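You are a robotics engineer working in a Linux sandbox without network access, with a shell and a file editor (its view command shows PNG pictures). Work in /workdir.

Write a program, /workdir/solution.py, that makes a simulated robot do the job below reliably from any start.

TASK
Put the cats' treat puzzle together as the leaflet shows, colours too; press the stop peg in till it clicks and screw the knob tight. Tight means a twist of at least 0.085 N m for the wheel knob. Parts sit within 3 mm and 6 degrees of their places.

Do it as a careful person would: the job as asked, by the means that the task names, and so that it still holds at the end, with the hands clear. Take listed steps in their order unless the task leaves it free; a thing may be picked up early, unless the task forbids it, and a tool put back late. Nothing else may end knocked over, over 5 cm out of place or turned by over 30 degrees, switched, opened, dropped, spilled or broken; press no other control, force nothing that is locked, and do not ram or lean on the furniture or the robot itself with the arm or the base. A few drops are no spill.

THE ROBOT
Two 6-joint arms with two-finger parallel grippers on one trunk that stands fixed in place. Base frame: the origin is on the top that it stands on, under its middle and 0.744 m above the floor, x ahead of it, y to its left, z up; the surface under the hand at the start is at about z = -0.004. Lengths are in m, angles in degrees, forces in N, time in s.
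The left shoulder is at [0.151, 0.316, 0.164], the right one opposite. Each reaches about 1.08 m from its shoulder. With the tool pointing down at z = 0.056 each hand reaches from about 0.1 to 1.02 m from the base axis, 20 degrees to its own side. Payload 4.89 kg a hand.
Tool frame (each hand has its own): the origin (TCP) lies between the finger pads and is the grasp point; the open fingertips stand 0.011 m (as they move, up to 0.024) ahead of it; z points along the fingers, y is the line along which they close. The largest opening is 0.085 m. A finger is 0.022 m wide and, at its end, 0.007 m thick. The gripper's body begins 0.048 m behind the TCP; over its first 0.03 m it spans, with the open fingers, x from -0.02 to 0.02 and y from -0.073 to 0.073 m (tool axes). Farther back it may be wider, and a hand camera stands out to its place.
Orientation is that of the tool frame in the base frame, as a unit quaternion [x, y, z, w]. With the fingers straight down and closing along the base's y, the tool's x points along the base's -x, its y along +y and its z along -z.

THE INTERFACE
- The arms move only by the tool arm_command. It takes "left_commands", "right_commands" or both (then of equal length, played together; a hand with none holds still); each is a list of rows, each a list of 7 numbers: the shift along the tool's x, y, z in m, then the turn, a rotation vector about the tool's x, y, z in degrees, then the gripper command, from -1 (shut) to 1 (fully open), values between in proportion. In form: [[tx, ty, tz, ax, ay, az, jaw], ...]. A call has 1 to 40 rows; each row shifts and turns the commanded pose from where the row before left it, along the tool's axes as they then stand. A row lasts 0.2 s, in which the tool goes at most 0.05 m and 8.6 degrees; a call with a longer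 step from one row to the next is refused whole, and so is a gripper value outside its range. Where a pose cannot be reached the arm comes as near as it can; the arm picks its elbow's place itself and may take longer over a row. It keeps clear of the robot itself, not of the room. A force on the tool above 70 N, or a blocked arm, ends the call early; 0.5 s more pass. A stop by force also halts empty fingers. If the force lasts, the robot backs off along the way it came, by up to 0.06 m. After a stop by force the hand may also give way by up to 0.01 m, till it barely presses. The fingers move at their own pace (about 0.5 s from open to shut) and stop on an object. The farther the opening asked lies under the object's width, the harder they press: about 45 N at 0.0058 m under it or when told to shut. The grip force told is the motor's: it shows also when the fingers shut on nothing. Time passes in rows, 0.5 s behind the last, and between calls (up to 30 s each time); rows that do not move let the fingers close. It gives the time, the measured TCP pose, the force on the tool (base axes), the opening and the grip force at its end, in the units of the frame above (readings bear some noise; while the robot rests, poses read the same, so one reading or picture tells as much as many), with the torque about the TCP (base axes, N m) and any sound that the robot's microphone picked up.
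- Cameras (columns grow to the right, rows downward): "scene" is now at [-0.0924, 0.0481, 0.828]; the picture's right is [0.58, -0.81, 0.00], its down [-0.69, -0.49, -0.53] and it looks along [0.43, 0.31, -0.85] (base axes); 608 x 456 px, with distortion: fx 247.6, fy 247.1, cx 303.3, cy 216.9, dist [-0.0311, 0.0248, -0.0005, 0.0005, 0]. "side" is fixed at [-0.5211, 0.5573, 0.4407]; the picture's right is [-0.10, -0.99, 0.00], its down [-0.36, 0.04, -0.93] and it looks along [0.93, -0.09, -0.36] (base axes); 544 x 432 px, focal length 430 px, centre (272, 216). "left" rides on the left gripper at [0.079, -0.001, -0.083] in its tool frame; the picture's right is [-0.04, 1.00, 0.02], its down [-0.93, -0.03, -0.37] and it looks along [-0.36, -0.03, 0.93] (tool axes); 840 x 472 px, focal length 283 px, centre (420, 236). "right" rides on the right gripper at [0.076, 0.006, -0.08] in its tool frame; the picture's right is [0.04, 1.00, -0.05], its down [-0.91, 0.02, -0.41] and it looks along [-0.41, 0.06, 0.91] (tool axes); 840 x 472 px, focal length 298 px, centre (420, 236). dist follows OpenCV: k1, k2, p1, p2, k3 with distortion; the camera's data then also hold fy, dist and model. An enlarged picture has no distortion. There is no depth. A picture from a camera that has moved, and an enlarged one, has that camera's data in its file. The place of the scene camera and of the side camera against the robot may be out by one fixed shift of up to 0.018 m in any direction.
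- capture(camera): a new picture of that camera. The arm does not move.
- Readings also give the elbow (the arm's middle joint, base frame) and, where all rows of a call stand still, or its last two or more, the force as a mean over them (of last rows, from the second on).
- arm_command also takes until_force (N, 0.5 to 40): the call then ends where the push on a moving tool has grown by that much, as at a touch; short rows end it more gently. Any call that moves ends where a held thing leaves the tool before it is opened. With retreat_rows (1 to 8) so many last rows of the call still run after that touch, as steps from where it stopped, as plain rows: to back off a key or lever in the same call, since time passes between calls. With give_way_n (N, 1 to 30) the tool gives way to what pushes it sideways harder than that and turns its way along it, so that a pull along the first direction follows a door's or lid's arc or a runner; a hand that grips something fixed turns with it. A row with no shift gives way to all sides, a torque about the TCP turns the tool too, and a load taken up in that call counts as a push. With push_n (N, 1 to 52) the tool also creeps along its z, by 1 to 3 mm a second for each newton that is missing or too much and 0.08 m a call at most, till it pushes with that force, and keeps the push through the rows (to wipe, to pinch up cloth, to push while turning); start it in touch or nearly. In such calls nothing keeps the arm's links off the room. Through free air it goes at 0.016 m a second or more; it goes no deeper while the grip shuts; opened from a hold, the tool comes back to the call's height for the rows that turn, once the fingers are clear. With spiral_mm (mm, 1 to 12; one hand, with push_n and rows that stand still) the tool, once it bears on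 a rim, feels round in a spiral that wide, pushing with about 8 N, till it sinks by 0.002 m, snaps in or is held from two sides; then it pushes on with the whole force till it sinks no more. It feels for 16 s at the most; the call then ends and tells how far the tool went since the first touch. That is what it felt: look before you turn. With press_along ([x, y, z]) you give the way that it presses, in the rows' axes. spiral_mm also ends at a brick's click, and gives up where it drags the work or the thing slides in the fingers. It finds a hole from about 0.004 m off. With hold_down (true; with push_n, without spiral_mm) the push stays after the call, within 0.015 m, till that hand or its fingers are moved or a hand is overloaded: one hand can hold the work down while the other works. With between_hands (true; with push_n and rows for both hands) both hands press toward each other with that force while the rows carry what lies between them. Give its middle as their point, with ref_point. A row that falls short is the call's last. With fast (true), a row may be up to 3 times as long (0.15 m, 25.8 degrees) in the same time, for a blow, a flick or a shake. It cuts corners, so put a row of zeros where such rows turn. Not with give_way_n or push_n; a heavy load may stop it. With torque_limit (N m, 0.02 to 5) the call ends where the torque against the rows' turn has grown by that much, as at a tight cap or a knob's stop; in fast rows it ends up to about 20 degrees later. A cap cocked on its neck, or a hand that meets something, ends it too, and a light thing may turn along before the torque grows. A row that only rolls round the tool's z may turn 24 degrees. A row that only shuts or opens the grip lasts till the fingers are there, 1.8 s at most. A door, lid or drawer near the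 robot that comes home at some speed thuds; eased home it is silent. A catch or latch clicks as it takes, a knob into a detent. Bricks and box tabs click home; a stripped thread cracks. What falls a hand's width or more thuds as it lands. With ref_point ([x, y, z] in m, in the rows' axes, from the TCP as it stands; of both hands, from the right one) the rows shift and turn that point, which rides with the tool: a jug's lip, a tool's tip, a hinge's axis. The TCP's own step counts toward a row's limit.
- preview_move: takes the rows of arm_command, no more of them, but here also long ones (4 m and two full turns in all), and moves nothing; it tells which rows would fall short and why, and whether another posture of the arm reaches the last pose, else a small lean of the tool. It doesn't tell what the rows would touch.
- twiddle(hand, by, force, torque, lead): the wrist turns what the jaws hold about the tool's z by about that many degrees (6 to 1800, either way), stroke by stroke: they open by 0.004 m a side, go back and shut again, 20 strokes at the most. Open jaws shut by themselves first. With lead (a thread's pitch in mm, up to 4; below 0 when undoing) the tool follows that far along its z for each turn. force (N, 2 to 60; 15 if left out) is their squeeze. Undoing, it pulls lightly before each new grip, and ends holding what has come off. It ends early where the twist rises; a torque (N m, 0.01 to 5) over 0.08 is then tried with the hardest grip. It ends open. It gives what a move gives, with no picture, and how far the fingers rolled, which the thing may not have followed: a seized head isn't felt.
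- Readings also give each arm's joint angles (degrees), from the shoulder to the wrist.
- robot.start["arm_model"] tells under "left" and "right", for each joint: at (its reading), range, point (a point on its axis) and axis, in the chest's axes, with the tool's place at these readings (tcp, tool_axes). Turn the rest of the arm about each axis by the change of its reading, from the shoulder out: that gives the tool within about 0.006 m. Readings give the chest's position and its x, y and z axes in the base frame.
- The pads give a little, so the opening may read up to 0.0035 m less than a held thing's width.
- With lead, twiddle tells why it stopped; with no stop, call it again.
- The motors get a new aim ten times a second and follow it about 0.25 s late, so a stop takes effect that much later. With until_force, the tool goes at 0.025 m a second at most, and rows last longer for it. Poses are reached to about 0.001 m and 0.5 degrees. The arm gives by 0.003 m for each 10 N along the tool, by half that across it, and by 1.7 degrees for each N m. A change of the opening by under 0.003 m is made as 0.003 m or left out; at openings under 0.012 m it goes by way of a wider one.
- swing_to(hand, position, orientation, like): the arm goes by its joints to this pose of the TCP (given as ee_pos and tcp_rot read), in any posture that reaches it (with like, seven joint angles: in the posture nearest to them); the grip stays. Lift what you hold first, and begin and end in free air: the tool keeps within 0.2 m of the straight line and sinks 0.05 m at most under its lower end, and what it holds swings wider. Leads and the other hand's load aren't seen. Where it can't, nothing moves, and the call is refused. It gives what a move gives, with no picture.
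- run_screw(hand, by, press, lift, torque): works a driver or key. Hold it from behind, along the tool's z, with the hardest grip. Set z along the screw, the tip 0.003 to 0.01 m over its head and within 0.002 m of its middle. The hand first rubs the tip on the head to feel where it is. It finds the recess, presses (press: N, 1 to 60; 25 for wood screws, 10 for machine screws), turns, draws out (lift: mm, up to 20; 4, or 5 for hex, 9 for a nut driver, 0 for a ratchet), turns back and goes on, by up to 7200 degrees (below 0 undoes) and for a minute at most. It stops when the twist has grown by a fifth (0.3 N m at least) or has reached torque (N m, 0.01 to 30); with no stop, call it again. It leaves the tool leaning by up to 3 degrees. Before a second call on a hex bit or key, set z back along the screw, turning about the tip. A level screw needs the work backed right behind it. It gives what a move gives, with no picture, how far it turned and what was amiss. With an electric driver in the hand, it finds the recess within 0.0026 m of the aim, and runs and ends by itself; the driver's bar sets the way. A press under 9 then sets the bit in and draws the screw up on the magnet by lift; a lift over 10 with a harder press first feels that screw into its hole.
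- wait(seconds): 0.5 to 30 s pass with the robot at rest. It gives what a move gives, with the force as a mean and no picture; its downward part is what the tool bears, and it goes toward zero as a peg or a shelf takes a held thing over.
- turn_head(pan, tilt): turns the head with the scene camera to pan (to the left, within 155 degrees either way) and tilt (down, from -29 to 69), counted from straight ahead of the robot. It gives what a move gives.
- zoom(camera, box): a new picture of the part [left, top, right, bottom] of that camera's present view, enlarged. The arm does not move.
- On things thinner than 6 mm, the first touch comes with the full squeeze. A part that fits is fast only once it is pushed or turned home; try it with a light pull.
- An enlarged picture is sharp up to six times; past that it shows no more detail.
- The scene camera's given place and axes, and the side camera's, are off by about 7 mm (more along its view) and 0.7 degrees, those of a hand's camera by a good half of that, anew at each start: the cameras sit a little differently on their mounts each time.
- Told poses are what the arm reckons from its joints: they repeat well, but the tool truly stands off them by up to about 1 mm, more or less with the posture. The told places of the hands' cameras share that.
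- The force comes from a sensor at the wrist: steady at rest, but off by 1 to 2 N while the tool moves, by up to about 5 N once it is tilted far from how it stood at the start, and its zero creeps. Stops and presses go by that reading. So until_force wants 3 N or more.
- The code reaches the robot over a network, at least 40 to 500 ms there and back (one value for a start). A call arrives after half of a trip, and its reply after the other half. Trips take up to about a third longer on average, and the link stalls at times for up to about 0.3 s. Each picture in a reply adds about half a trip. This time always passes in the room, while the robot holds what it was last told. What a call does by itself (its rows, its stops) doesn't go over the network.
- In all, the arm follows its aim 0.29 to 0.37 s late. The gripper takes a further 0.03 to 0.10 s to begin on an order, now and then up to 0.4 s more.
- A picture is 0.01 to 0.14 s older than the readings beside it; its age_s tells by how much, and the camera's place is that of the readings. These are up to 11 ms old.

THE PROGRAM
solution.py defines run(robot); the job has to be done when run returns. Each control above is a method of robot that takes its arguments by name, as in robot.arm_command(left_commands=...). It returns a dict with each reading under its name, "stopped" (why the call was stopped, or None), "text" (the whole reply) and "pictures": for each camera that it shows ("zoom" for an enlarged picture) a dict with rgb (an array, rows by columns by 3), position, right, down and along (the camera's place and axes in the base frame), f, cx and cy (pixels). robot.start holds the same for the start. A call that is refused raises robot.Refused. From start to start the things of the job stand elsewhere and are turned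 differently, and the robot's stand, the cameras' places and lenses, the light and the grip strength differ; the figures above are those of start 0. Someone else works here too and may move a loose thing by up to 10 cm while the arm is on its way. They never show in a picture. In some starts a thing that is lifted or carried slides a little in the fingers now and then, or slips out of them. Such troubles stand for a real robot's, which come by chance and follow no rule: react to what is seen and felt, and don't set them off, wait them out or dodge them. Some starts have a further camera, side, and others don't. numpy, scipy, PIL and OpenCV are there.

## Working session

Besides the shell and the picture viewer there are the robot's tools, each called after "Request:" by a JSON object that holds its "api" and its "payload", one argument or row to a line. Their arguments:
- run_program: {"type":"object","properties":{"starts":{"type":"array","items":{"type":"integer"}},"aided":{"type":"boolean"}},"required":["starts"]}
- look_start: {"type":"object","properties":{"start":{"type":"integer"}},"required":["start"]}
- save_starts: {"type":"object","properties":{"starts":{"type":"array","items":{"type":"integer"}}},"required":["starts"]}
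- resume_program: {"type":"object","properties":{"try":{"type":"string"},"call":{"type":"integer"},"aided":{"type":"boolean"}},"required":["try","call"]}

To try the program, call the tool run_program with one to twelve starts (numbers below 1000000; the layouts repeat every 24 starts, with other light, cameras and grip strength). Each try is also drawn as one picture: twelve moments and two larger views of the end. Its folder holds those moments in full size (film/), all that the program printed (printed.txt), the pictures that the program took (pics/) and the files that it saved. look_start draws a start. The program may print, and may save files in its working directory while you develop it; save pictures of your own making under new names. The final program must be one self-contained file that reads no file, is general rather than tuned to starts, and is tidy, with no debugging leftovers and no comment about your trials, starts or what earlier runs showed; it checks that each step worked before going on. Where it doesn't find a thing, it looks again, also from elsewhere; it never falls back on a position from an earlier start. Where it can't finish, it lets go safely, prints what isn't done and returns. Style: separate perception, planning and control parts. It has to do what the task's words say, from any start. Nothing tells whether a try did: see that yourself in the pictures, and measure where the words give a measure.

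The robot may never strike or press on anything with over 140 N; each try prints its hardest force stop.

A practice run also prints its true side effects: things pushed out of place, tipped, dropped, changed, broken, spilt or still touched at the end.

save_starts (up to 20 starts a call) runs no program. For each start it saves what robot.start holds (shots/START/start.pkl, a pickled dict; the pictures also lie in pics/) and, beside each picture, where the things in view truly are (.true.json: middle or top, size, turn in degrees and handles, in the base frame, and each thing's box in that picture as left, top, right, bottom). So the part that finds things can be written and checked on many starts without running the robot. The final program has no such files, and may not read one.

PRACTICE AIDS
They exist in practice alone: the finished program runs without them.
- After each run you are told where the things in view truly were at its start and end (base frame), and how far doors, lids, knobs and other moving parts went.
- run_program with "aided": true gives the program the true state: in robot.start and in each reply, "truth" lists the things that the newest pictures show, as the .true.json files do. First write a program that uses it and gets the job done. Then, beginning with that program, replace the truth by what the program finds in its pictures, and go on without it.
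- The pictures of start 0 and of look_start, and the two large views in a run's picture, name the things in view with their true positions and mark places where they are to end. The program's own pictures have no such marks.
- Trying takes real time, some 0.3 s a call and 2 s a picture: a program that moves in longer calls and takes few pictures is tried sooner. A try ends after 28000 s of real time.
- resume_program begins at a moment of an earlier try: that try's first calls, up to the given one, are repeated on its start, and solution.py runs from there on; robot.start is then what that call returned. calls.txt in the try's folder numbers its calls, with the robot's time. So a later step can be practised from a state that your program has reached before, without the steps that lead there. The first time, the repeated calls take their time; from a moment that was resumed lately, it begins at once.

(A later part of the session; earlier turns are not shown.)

```bash
cd /workdir && ls -la . src && wc -l src/*.py && cat build.py && cat src/00_head.py src/10_model.py
```

```text
.:
total 192
drwxr-xr-x  7 agent agent  4096 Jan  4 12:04 .
drwxr-xr-x 22 root  root   4096 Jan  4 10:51 ..
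-rw-r--r--  1 agent agent  1701 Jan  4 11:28 a.txt
-rw-r--r--  1 agent agent   777 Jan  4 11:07 aid.py
-rw-r--r--  1 agent agent  1540 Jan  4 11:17 an_probe.py
-rw-r--r--  1 agent agent  1763 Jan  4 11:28 b.txt
-rw-r--r--  1 agent agent   704 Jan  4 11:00 base.py
-rw-r--r--  1 agent agent   216 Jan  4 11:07 build.py
-rw-r--r--  1 agent agent  1859 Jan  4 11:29 dev.py
-rw-r--r--  1 agent agent  1191 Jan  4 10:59 lay.py
-rw-r--r--  1 agent agent   806 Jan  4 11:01 mont.py
drwxr-xr-x  2 agent agent  4096 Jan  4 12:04 pics
drwxr-xr-x 18 agent agent  4096 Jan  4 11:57 runs
drwxr-xr-x 34 agent agent  4096 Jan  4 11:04 shots
-rw-r--r--  1 agent agent 57359 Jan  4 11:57 solution.py
drwxr-xr-x  2 agent agent  4096 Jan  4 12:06 src
drwxr-xr-x  3 agent agent  4096 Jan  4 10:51 start0
-rw-r--r--  1 agent agent   715 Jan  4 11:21 t_cal.py
-rw-r--r--  1 agent agent  1484 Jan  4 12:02 t_coarse.py
-rw-r--r--  1 agent agent  1749 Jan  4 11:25 t_dims.py
-rw-r--r--  1 agent agent   951 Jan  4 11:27 t_fit.py
-rw-r--r--  1 agent agent  1981 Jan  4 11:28 t_plan.py
-rw-r--r--  1 agent agent  1420 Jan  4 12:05 t_spot.py
-rw-r--r--  1 agent agent   900 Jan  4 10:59 tr.py
-rw-r--r--  1 agent agent  1088 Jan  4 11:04 ut.py
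-rw-r--r--  1 agent agent  1438 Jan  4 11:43 x_arm.py
-rw-r--r--  1 agent agent  3146 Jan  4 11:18 x_data.py
-rw-r--r--  1 agent agent  1159 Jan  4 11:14 x_fine.py
-rw-r--r--  1 agent agent  6611 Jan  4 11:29 x_mech.py
-rw-r--r--  1 agent agent  1963 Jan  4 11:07 x_probe.py
-rw-r--r--  1 agent agent  2405 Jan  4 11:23 x_side.py
-rw-r--r--  1 agent agent  1413 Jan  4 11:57 x_test.py

src:
total 116
drwxr-xr-x 2 agent agent  4096 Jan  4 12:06 .
drwxr-xr-x 7 agent agent  4096 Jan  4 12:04 ..
-rw-r--r-- 1 agent agent  2517 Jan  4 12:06 00_head.py
-rw-r--r-- 1 agent agent  6273 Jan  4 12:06 10_model.py
-rw-r--r-- 1 agent agent  7750 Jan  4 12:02 20_view.py
-rw-r--r-- 1 agent agent  8086 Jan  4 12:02 22_board.py
-rw-r--r-- 1 agent agent  6526 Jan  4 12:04 23_leaflet.py
-rw-r--r-- 1 agent agent  9621 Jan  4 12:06 24_parts.py
-rw-r--r-- 1 agent agent  4509 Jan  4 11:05 40_kin.py
-rw-r--r-- 1 agent agent 11342 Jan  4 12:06 41_space.py
-rw-r--r-- 1 agent agent  8081 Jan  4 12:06 44_plan.py
-rw-r--r-- 1 agent agent  3830 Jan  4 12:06 60_control.py
-rw-r--r-- 1 agent agent  3748 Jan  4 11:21 61_camera.py
-rw-r--r-- 1 agent agent  1813 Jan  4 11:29 63_rig.py
-rw-r--r-- 1 agent agent  7789 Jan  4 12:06 65_observer.py
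-rw-r--r-- 1 agent agent 10895 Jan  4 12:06 67_fitter.py
   90 src/00_head.py
  148 src/10_model.py
  175 src/20_view.py
  142 src/22_board.py
  117 src/23_leaflet.py
  181 src/24_parts.py
   82 src/40_kin.py
  224 src/41_space.py
  164 src/44_plan.py
   96 src/60_control.py
   68 src/61_camera.py
   39 src/63_rig.py
  144 src/65_observer.py
  227 src/67_fitter.py
 1897 total
import glob,sys
txt=''.join(open(f).read() for f in sorted(glob.glob('src/*.py')))
for f in sys.argv[1:]: txt+='\n\n'+open(f).read()
open('solution.py','w').write(txt.rstrip()+'\n')
compile(txt,'solution.py','exec')
"""Assembles the cats' treat puzzle with two arms, their hand cameras and the head camera."""
import itertools
from dataclasses import dataclass, field, replace

import cv2
import numpy as np
from scipy import ndimage
from scipy.optimize import least_squares, minimize
from scipy.sparse.csgraph import dijkstra
from scipy.spatial import ConvexHull
from scipy.spatial.transform import Rotation

MM = 0.001
X, Y, Z = np.eye(3)


class Setback(Exception):
    """A step did not work out; the job may try it again."""


# ======================================================================================
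# Geometry
# ======================================================================================

def unit(v):
    return v / np.maximum(np.linalg.norm(v, axis=-1, keepdims=True), 1e-12)


def wrap(angle, period=360.0):
    return (angle + period / 2) % period - period / 2


def turn(axis, degrees):
    return Rotation.from_rotvec(np.radians(degrees) * np.asarray(axis, float)).as_matrix()


def pose(position=(0, 0, 0), axes=np.eye(3)):
    frame = np.eye(4)
    frame[:3, :3], frame[:3, 3] = axes, position
    return frame


def upright(position, yaw=0.0):
    return pose(position, turn(Z, yaw))


def small_pose(six):
    """Pose from a shift in mm and a rotation vector in degrees."""
    return pose(np.asarray(six[:3]) * MM, cv2.Rodrigues(np.radians(six[3:6]))[0])


def inverse(frame):
    return pose(-frame[:3, :3].T @ frame[:3, 3], frame[:3, :3].T)


def shifted(frame, shift):
    return pose(frame[:3, 3] + shift, frame[:3, :3])


def apply(frame, points):
    return np.asarray(points, float) @ frame[:3, :3].T + frame[:3, 3]


def heading(vector):
    return np.degrees(np.arctan2(vector[1], vector[0]))


def yaw_of(frame):
    return heading(frame[:3, 0])


def lean_of(frame):
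    return np.degrees(np.arccos(np.clip(frame[2, 2], -1, 1)))


def gap(a, b):
    """Distance and angle between two poses."""
    cosine = (np.trace(a[:3, :3].T @ b[:3, :3]) - 1) / 2
    return np.linalg.norm(a[:3, 3] - b[:3, 3]), np.degrees(np.arccos(np.clip(cosine, -1, 1)))


def straight(a, b, step=0.04, angle=8.0):
    """Poses along the straight way from a (left out) to b."""
    distance, swing = gap(a, b)
    count = int(max(1, np.ceil(distance / step), np.ceil(swing / angle)))
    spin = Rotation.from_matrix(a[:3, :3].T @ b[:3, :3]).as_rotvec()
    return [pose(a[:3, 3] + (b[:3, 3] - a[:3, 3]) * k, a[:3, :3] @ cv2.Rodrigues(spin * k)[0])
            for k in np.arange(1, count + 1) / count]


# ======================================================================================
# What the puzzle looks like, in mm for a board 300 mm long; the true scale is measured
# ======================================================================================

def ring(radius, z, centre=(0, 0), count=48):
    a = np.arange(count) * 2 * np.pi / count
    return np.c_[centre[0] + radius * np.cos(a), centre[1] + radius * np.sin(a), np.full(count, z)]


def lathe(*profile):
    """Corner points of a convex round solid, from (radius, height) pairs."""
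    return np.vstack([ring(radius, z) for radius, z in profile])


def slab(length, width, corner, low, high):
    """Corner points of a plate with rounded corners."""
    return np.vstack([ring(corner, z, (i * (length / 2 - corner), j * (width / 2 - corner)), 16)
                      for z in (low, high) for i in (-1, 1) for j in (-1, 1)])


@dataclass(eq=False)
class Shape:
    """A kind of part; its origin is the middle of the face that it stands on."""
    name: str
    solids: list          # convex pieces
    grip_width: float
    grip_low: float       # how far down the fingertips go
    period: float = 0.0   # degrees after which it looks the same again; 0 if it is round
    hole: tuple = None    # centre, radius, and lower and upper end of the lit wall of a hole in its top
    bare: int = 0         # how many of its lowest pieces do not have its colour

    def __post_init__(self):
        self.points = np.vstack(self.solids)
        self.height = self.points[:, 2].max()
        self.radius = np.linalg.norm(self.points[:, :2], axis=1).max()


SLIDER = Shape("slider", [slab(50, 44, 5, 0.4, 5.6), slab(48, 28, 5, 6, 12.6), lathe((8, 13), (8, 20)),
                          lathe((8, 20), (9.5, 22), (9.5, 32), (7.5, 34))], 19, 20, 180)
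CUP = Shape("cup", [lathe((20.5, 0), (23, 2.5), (23, 29), (22, 30))], 46, 18, hole=((0, 0), 20, 5, 30))
DOME = Shape("dome", [lathe((17, 0), (19.4, 2.5), (19.4, 6)), lathe((25, 6), (25, 9), (21.5, 14), (16.5, 17.5), (7, 21)),
                      lathe((7, 21), (8.5, 23.5), (8.5, 33), (6, 35))], 17, 22.5)
PEG = Shape("stop peg", [lathe((5.5, 0), (7, 2), (7, 12)), lathe((10, 12), (10, 28), (8, 30))], 20, 19.5, bare=1)
WHEEL = Shape("wheel", [lathe((40, 0), (40, 5), (39, 6)), lathe((12, 6), (12, 17), (11, 18))], 24, 8.5, 360,
              hole=((26, 0), 9, 5.5, 6))
KNOB = Shape("knob", [lathe((10.5, 0), (10.5, 3)), lathe((13.2, 3), (13.2, 12)),
                      lathe((12, 12), (9.5, 15), (5, 16.5), (0.5, 17))], 27, 3)
SHAPES = {"red": (SLIDER, DOME), "yellow": (SLIDER, DOME), "blue": (SLIDER, DOME), "green": (WHEEL,),
          "steel": (CUP,), "black": (PEG, KNOB)}

BOARD_SIZE = np.array([300.0, 190.0, 26.0])
WELLS = [(-115.0, 45.0), (-45.0, 45.0), (25.0, 45.0)]
WELL_RADIUS, WELL_DEPTH = 23.5, 12.0
TRACK_Y = -50.0
SLIDER_STOPS = [(-94.5, TRACK_Y), (-44.0, TRACK_Y), (6.5, TRACK_Y)]
TRACK_ENTRY = (81.0, TRACK_Y)
RAIL_ENDS, RAIL_OUTER, RAIL_INNER, RAIL_HEIGHT = (-148.0, 50.0), 31.2, 14.6, 12.0
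PEG_HOLE, PEG_HOLE_RADIUS, PEG_DEPTH = (62.0, TRACK_Y), 7.2, 12.0
STUD, STUD_HEIGHT, AXLE_HEIGHT = (102.0, 45.0), 27.5, 18.5
TREAT_HOLE_OFFSET, TREAT_HOLE_RADIUS = 26.0, 9.0
DOME_DEPTH = 6.0

# The leaflet is measured in its own width; its origin is the middle of its lower edge.
LEAFLET_LEAN, LEAFLET_HEIGHT, LEAFLET_DEPTH = 60.0, 0.73, 0.46
PLAN_MIDDLE, PLAN_LENGTH = (0.3025, 0.116, 0.0), 0.261  # the finished puzzle, drawn from above
LEAFLET_PRINT = [  # how dark its print is, from afar
    " ::::...::.:.: :                ",
    " ..::::.:.:::..:                ",
    ".     .::     .::     :..     *.",
    "      ...     ... ..  ...     . ",
    "  *:.      :::.. :::::..::::::. ",
    " *####*:  ::::::::::::::**:::::.",
    " ######: .**#*:::***#*:::***#::.",
    "  .:*##   .::**: ..::::. .::*:: ",
    "      .      ..:     .:.    ... ",
    "..    .#:     ... #.#.*::    .#.",
    " .......         ..             ",
    ".::::::: .::..   .:**     .:.   ",
    ".**:#:::.:::::.. ::::...*:###   ",
    ".**:::::.:***::..***::..:::*:.  ",
    " .:::::.  ..::.   .:::..:::::.  ",
    "   .....            ....::...   ",
    "..    .#  .#:.       ..:::....  ",
    "          *#####:.   :########  ",
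    "    .    *#####*###  :########  ",
    ".::.:    #########:  :#######*  ",
    ".:::::.   :*######   *#######*  ",
    ".:::::.      ..*#:   *#######*  ",
    ".:::::..........................",
]


def placed_solids(solids, frame, scale):
    return [apply(frame, solid * scale) for solid in solids]


@dataclass(eq=False)
class Part:
    shape: Shape
    colour: str
    frame: np.ndarray
    score: float = 1.0
    fitted: bool = False  # whether it has been set down at its place on the board
    sunk: float = 0.0     # mm of it that are down in a hole

    @property
    def position(self):
        return self.frame[:3, 3]

    @property
    def name(self):
        return f"{self.colour} {self.shape.name}"

    def middle(self, scale):
        return apply(self.frame, Z * self.shape.height * scale / 2)

    @property
    def pieces(self):
        return [np.maximum(solid, (-np.inf, -np.inf, self.sunk)) for solid in self.shape.solids]

    def solids(self, scale):
        return placed_solids(self.pieces, self.frame, scale)


@dataclass
class Scene:
    """All that is known of the table. The board's origin is the middle of its top face."""
    table: float = 0.0
    scale: float = MM
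    board: np.ndarray = None
    leaflet: np.ndarray = None
    leaflet_width: float = 0.0
    edges: list = field(default_factory=list)   # of the table, as (point, inward normal)
    parts: list = field(default_factory=list)

    @property
    def walls(self):
        """The table is open on the side that the leaflet faces; its other edges count as walls."""
        return [(point, normal) for point, normal in self.edges if normal @ self.leaflet[:3, 1] < 0.7]

    def from_edge(self, points):
        """How far inside of the table's edges points lie."""
        return np.min([(points - point) @ normal for point, normal in self.edges] + [points[..., 0] * 0 + 1], axis=0)

    def on_board(self, place, height=0.0, yaw=0.0):
        return self.board @ upright(np.array([*place, height]) * self.scale, yaw)
```

```bash
cd /workdir && cat src/20_view.py src/22_board.py
```

```text
# ======================================================================================
# Perception: pictures and edges
# ======================================================================================

BALL = unit(np.array([p for p in itertools.product((-1, 0, 1), repeat=3) if any(p)], float)) * 1.08
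HUES = {"red": (0.98, -0.2), "yellow": (0.2, -0.98), "blue": (-0.7, 0.7), "green": (-0.87, -0.5)}


@dataclass(eq=False)
class View:
    """A pinhole picture. The camera's frame has x to the right, y down and z along the view."""
    told: np.ndarray                 # where the robot says the camera was
    mount: np.ndarray                # how the camera truly sits against that; shared by a camera's views
    focal: float
    centre: np.ndarray
    size: tuple
    image: np.ndarray = None         # RGB, from 0 to 1
    clear: np.ndarray = None         # 0 where the robot itself is in the picture
    memory: dict = field(default_factory=dict, init=False)

    @property
    def frame(self):
        return self.told @ self.mount

    @property
    def position(self):
        return self.frame[:3, 3]

    def project(self, points):
        local = apply(inverse(self.frame), points)
        return self.centre + self.focal * local[..., :2] / np.maximum(local[..., 2:], 0.004)

    def on_level(self, pixels, z):
        """Where the rays through pixels meet the level z."""
        flat = (np.asarray(pixels, float) - self.centre) / self.focal
        rays = np.concatenate([flat, np.ones_like(flat[..., :1])], -1) @ self.frame[:3, :3].T
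        return self.position + rays * (z - self.position[2]) / np.minimum(rays[..., 2:], -1e-3)

    def pixel_size(self, points):
        return np.maximum((points - self.position) @ self.frame[:3, 2], 0.004) / self.focal

    def cover(self, solids, grow=0):
        """Mask of the pixels that convex solids cover."""
        mask = np.zeros(self.size[::-1], np.uint8)
        for solid in solids:
            if ((solid - self.position) @ self.frame[:3, 2]).max() > 0.02:
                outline = cv2.convexHull(np.clip(self.project(solid) * 8, -1e5, 1e5).astype(np.int32))
                cv2.fillConvexPoly(mask, outline, 1, shift=3)
        return cv2.dilate(mask, disc(grow)) > 0

    def hiding(self, solids, grow=2):
        """The same view, with what lies behind the solids counted as unseen."""
        clear = ~self.cover(solids, grow)
        return replace(self, clear=clear if self.clear is None else self.clear & clear)

    def shows(self, pixels):
        return sample(self.clear.astype(np.float32), pixels) > 0.99

    def as_plan(self, plane, half, pace):
        """The picture redrawn as a plan of a plane, to half (m) from its origin, at pace (m) a pixel."""
        count = int(half / pace)
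        ticks = np.arange(-count, count + 1) * pace
        pixels = self.project(apply(plane, ticks[None, :, None] * X - ticks[:, None, None] * Y))
        from_afar = plane @ pose(Z * 1000, np.diag([1, -1, -1]))
        return View(from_afar, np.eye(4), 1000 / pace, np.array([count, count]), (len(ticks),) * 2,
                    sample(blur(self.image, 0.6), np.clip(pixels, 0, np.subtract(self.size, 1))), self.shows(pixels))

    def slopes(self, name, measure, sigma):
        """Which way a measure of colour rises at each pixel; nearly unit vectors at clear edges."""
        sigma = 1.3 ** round(np.log(sigma) / np.log(1.3))
        if (name, sigma) not in self.memory:
            rise = np.dstack(np.gradient(measure(blur(self.image, sigma)))[::-1]) * np.float32(2.5 * sigma)
            rise /= np.linalg.norm(rise, axis=-1, keepdims=True) + 0.12
            self.memory[name, sigma] = rise * self.clear[..., None]
        return self.memory[name, sigma]


def disc(radius):
    return cv2.getStructuringElement(cv2.MORPH_ELLIPSE, (2 * int(radius) + 1,) * 2)


def blur(image, sigma):
    return cv2.GaussianBlur(np.float32(image), (0, 0), sigma)


def blur_within(image, mask, sigma):
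    return blur(image * mask, sigma) / np.maximum(blur(mask, sigma), 1e-3)


def peaks_of(scores, spacing, count, least=0.0):
    """Indices of the highest local maxima of an array."""
    places = np.argwhere((scores == ndimage.maximum_filter(scores, spacing)) & (scores > least))
    return places[np.argsort(-scores[tuple(places.T)])[:count]]


def sample(image, pixels):
    """Values of an image at an array of pixel places; 0 outside of it."""
    flat = np.clip(np.reshape(pixels, (-1, 2)), -9, 9999).astype(np.float32)
    padded = np.vstack([flat, np.zeros((1024 - len(flat) % 1024, 2), np.float32)]).reshape(-1, 1024, 2)
    values = cv2.remap(image, padded, None, cv2.INTER_LINEAR).reshape(-1, *image.shape[2:])
    return values[:len(flat)].reshape(np.shape(pixels)[:-1] + image.shape[2:])


def brightness(rgb):
    return np.log(rgb.mean(-1) + 0.03)


def darkness(rgb):
    return -brightness(rgb)


def whiteness(rgb):
    return np.log(rgb.min(-1) + 0.03)


def chroma(rgb):
    """Colour without brightness: how much redder, and how much bluer, than green."""
    return np.log((rgb[..., ::2] + 0.03) / (rgb[..., 1:2] + 0.03))


def warmth(rgb):
    return np.log((rgb[..., 0] + 0.03) / (rgb[..., 2] + 0.03))


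def hue_of(colours):
    """The name of the hue that most of some colours have, or None if they are grey."""
    tint = np.median(chroma(colours), axis=0)
    return max(HUES, key=lambda name: tint @ HUES[name]) if np.linalg.norm(tint) > 0.3 else None


@dataclass
class Edges:
    """Points on a model's edges (in mm) with where, and facing which way, a view shows them."""
    view: View
    points: np.ndarray
    pixels: np.ndarray
    normals: np.ndarray

    def __len__(self):
        return len(self.points)

    def only(self, keep):
        return Edges(self.view, self.points[keep], self.pixels[keep], self.normals[keep])

    def snapped(self, inside, reach):
        """The edges, each moved by up to reach pixels to the step at which inside(colour) falls off."""
        if not len(self):
            return self
        pace = max(0.5, reach / 14)
        span = int(np.ceil(reach / pace))
        steps = np.arange(-span - 5, span + 6) * pace
        sideways = self.normals[:, None, None, ::-1] * [1, -1] * (np.arange(-2, 3) * pace * 1.5)[:, None]
        places = self.pixels[:, None, None] + self.normals[:, None, None] * steps[:, None, None] + sideways
        colours = ndimage.gaussian_filter1d(sample(self.view.image, places).mean(2), 1.0, axis=1)
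        level = inside(colours)
        fall = level[:, :-8] - level[:, 8:]
        change = np.linalg.norm(colours[:, 5:-3] - colours[:, 3:-5], axis=-1)
        strength = np.sqrt(change) * np.clip(fall, 0, 0.4) * np.exp(-0.5 * (steps[4:-4] / reach) ** 2)
        peaks = (change[:, 1:-1] >= change[:, :-2]) & (change[:, 1:-1] > change[:, 2:])
        rows, best = np.arange(len(self)), (strength[:, 1:-1] * peaks).argmax(1) + 1
        before, at, after = change[rows, best - 1], change[rows, best], change[rows, best + 1]
        offset = steps[best + 4] + pace * np.clip((after - before) / (2 * (2 * at - before - after) + 1e-9), -1, 1)
        moved = Edges(self.view, self.points, self.pixels + self.normals * offset[:, None], self.normals)
        return moved.only(peaks[rows, best - 1] & (fall[rows, best] > 0.07) & self.view.shows(moved.pixels))

    def misfit(self, frame, scale):
        """By how many pixels the model, put at frame, misses each edge."""
        return ((self.view.project(apply(frame, self.points * scale)) - self.pixels) * self.normals).sum(-1)


def softened(errors, width):
    """Errors in units of width, with large ones shrunk so that they do not sway a fit."""
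    return np.sign(errors) * np.sqrt(np.log1p((errors / width) ** 2))


# ======================================================================================
# Perception: the board
# ======================================================================================

def line_edge(a, b, z, spacing=4.0):
    """Rows of point and tangent along an edge that has its inside to the left."""
    a, b = np.array([*a, z], float), np.array([*b, z], float)
    points = np.linspace(a, b, int(np.linalg.norm(b - a) / spacing) + 2)[1:-1]
    return np.c_[points, np.tile(unit(b - a), (len(points), 1))]


def round_edge(centre, radii, z=0.0, count=24):
    circle, stretch = ring(1.0, 0.0, count=count), np.r_[np.broadcast_to(radii, 2), 1]
    return np.c_[circle * stretch + [*centre, z], unit(np.cross(Z, circle) * stretch)]


def box_edge(xs, ys, z):
    corners = [(xs[0], ys[0]), (xs[1], ys[0]), (xs[1], ys[1]), (xs[0], ys[1])]
    return np.vstack([line_edge(corners[k - 1], corners[k], z) for k in range(4)])


def projected(view, frame, scale, edge):
    """The part of a model's edge that a view shows."""
    pixels = view.project(apply(frame, edge[:, :3] * scale))
    along = unit(view.project(apply(frame, (edge[:, :3] + 0.1 * edge[:, 3:]) * scale)) - pixels)
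    return Edges(view, edge[:, :3], pixels, along[:, ::-1] * [-1, 1]).only(view.shows(pixels))


RAIL_SPANS = [(TRACK_Y - RAIL_OUTER, TRACK_Y - RAIL_INNER), (TRACK_Y + RAIL_INNER, TRACK_Y + RAIL_OUTER)]
BOARD_SPANS = np.outer(BOARD_SIZE[:2], [-0.5, 0.5])
BOARD_TOP, BOARD_FOOT = box_edge(*BOARD_SPANS, 0.0), box_edge(*BOARD_SPANS, -BOARD_SIZE[2])
RAIL_TOPS = np.vstack([box_edge(RAIL_ENDS, span, RAIL_HEIGHT) for span in RAIL_SPANS])
RAIL_TOPS = RAIL_TOPS[(RAIL_TOPS[:, 0] > -135) & ((RAIL_TOPS[:, 0] < 40) | (abs(RAIL_TOPS[:, 1] - TRACK_Y) > 20))]
SMALL_HOLES = ([(stop, 10.0) for stop in SLIDER_STOPS] + [(PEG_HOLE, PEG_HOLE_RADIUS)]
               + [((STUD[0], STUD[1] + side * TREAT_HOLE_OFFSET), TREAT_HOLE_RADIUS) for side in (-1, 1)])
PAW = ((118.0, -57.0), (8.0, 6.5))
BOARD_MARKS = np.vstack([round_edge(well, WELL_RADIUS, count=48) for well in WELLS]
                        + [round_edge(*mark) for mark in SMALL_HOLES + [PAW]])
BOARD_SLAB = np.array(list(itertools.product(*BOARD_SPANS, (0, -BOARD_SIZE[2]))))
BOARD_FITTINGS = ([np.array(list(itertools.product(RAIL_ENDS, span, (0, RAIL_HEIGHT)))) for span in RAIL_SPANS]
                  + [lathe((5, 0), (5, STUD_HEIGHT)) + [*STUD, 0]])


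def board_edges(view, frame, scale, reach):
    """The board's edges as found within reach (m) of where frame puts them, and how many were sought."""
    eye = apply(inverse(frame), view.position) / scale

    def facing(edge):
        return (unit(eye - edge[:, :3]) * np.cross(edge[:, 3:], Z)).sum(1)

    past_rails = view.hiding(placed_solids(BOARD_FITTINGS, frame, scale))
    outline = np.vstack([BOARD_TOP[facing(BOARD_TOP) < 0], BOARD_FOOT[facing(BOARD_FOOT) > 0.15][::3]])
    sought = [(projected(past_rails, frame, scale, outline), warmth),
              (projected(past_rails, frame, scale, BOARD_MARKS), darkness),
              (projected(view, frame, scale, RAIL_TOPS[facing(RAIL_TOPS) < 0]), darkness)]
    pixels = max(2.0, reach / view.pixel_size(frame[:3, 3]))
    return [edges.snapped(inside, pixels) for edges, inside in sought], sum(len(edges) for edges, _ in sought)


def board_agreement(view, frame, scale):
    """The share of the board's edges in a view that lie where frame puts them."""
    found, sought = board_edges(view, frame, scale, 0.001)
    close = max(1.0, 0.0004 / view.pixel_size(frame[:3, 3]))
    return sum((np.abs(edges.misfit(frame, scale)) < close).sum() for edges in found) / max(sought, 120)


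def fit_board(view, frame, scale, reaches=(0.004, 0.002, 0.001)):
    """The board's pose in one view, starting from a near guess."""
    for reach in reaches:
        found, _ = board_edges(view, frame, scale, reach)
        width = max(0.5, reach / view.pixel_size(frame[:3, 3]) / 6)

        def errors(change, frame=frame, found=found, width=width):
            moved = frame @ upright(change[:3] * MM, change[3])
            return np.concatenate([softened(edges.misfit(moved, scale), width) for edges in found] + [change / 10])
        change = least_squares(errors, np.zeros(4), max_nfev=30).x
        frame = frame @ upright(change[:3] * MM, change[3])
    return frame


def find_board(views, table, scales):
    """The board's pose and scale from views of the table, which lies at about the given level; or None."""
    level = pose([*views[0].position[:2], table + BOARD_SIZE[2] * np.mean(scales)])
    plans = [view.as_plan(level, 0.6, 0.005) for view in views]
    seen = np.maximum(sum(plan.clear for plan in plans), 1).astype(np.float32)[..., None]
    layers = [(edge, sum(plan.slopes(inside.__name__, inside, 1.0) for plan in plans) / seen)
              for edge, inside in ((BOARD_TOP, warmth), (np.vstack([BOARD_MARKS[::2], RAIL_TOPS[::2]]), darkness))]
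    guesses = []
    for scale, yaw in itertools.product(scales, range(0, 360, 4)):
        scores = 0
        for edge, slopes in layers:
            edges = projected(replace(plans[0], clear=seen[..., 0]), level @ upright(0 * Z, yaw), scale, edge)
            columns, rows = np.round(edges.pixels - plans[0].centre + 42).astype(int).T
            stencil = np.zeros((85, 85, 2), np.float32)
            np.add.at(stencil, (rows, columns), -edges.normals)
            scores += sum(cv2.filter2D(slopes[..., k], -1, stencil[..., k], borderType=0) for k in (0, 1))
        place = plans[0].on_level(cv2.minMaxLoc(scores)[3], level[2, 3])
        guesses.append((scores.max(), upright(place, yaw), scale))
    found = []
    for _, frame, scale in sorted(guesses, key=lambda guess: -guess[0])[:6]:
        view = max(views, key=lambda view: len(projected(view, frame, scale, BOARD_TOP)))
        frame = fit_board(view, frame, scale, (0.010, 0.005, 0.002))
        stretch = (view.position[2] - level[2, 3]) / (view.position[2] - frame[2, 3])
        found.append((board_agreement(view, frame, scale),
                      shifted(frame, (frame[:3, 3] - view.position) * (stretch - 1)), scale * stretch))
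    agreement, frame, scale = max(found, key=lambda result: result[0])
    return (frame, scale) if agreement > 0.4 else None


def calibrate(groups, frame, scale, keep_scale=False):
    """Finds how a hand camera sits, together with the board's pose and scale, from views of the board.

    The views of one group differ only by a roll of the wrist, so they share the arm's own small error.
    The camera's mount, which all these views share, is corrected in place.
    """
    mount = groups[0][0].mount
    spread = np.r_[[50] * 4, 1e-3 if keep_scale else 10, [3] * 3, [0.4] * 3,
                   ([0.4] * 3 + [0.04] * 3) * len(groups)]

    def unpack(values):
        mount[:] = small_pose(values[5:11])
        board = frame @ upright(values[:3] * MM, values[3])
        return board, scale * (1 + values[4] / 100), [board @ small_pose(own) for own in values[11:].reshape(-1, 6)]

    seen_at = [[fit_board(view, frame, scale, (0.014, 0.008, 0.004, 0.002)) for view in group] for group in groups]
    values, size = np.zeros(len(spread)), scale
    for width in (3.0, 0.8, 0.5):
        found = [[edges for view, at in zip(group, places) for edges in board_edges(view, at, size, 0.001)[0]]
                 for group, places in zip(groups, seen_at)]

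        def errors(values, found=found, width=width):
            _, size, boards = unpack(values)
            return np.concatenate([0.5 * softened(edges.misfit(board, size), width)
                                   for board, group in zip(boards, found) for edges in group] + [values / spread])
        values = least_squares(errors, values, x_scale="jac", max_nfev=25).x
        board, size, boards = unpack(values)
        seen_at = [[at] * len(group) for at, group in zip(boards, groups)]
    agreement = [board_agreement(view, at, size) for at, group in zip(boards, groups) for view in group]
    calibrate.values, calibrate.boards = values, boards  # DEV
    return board, size, agreement
```

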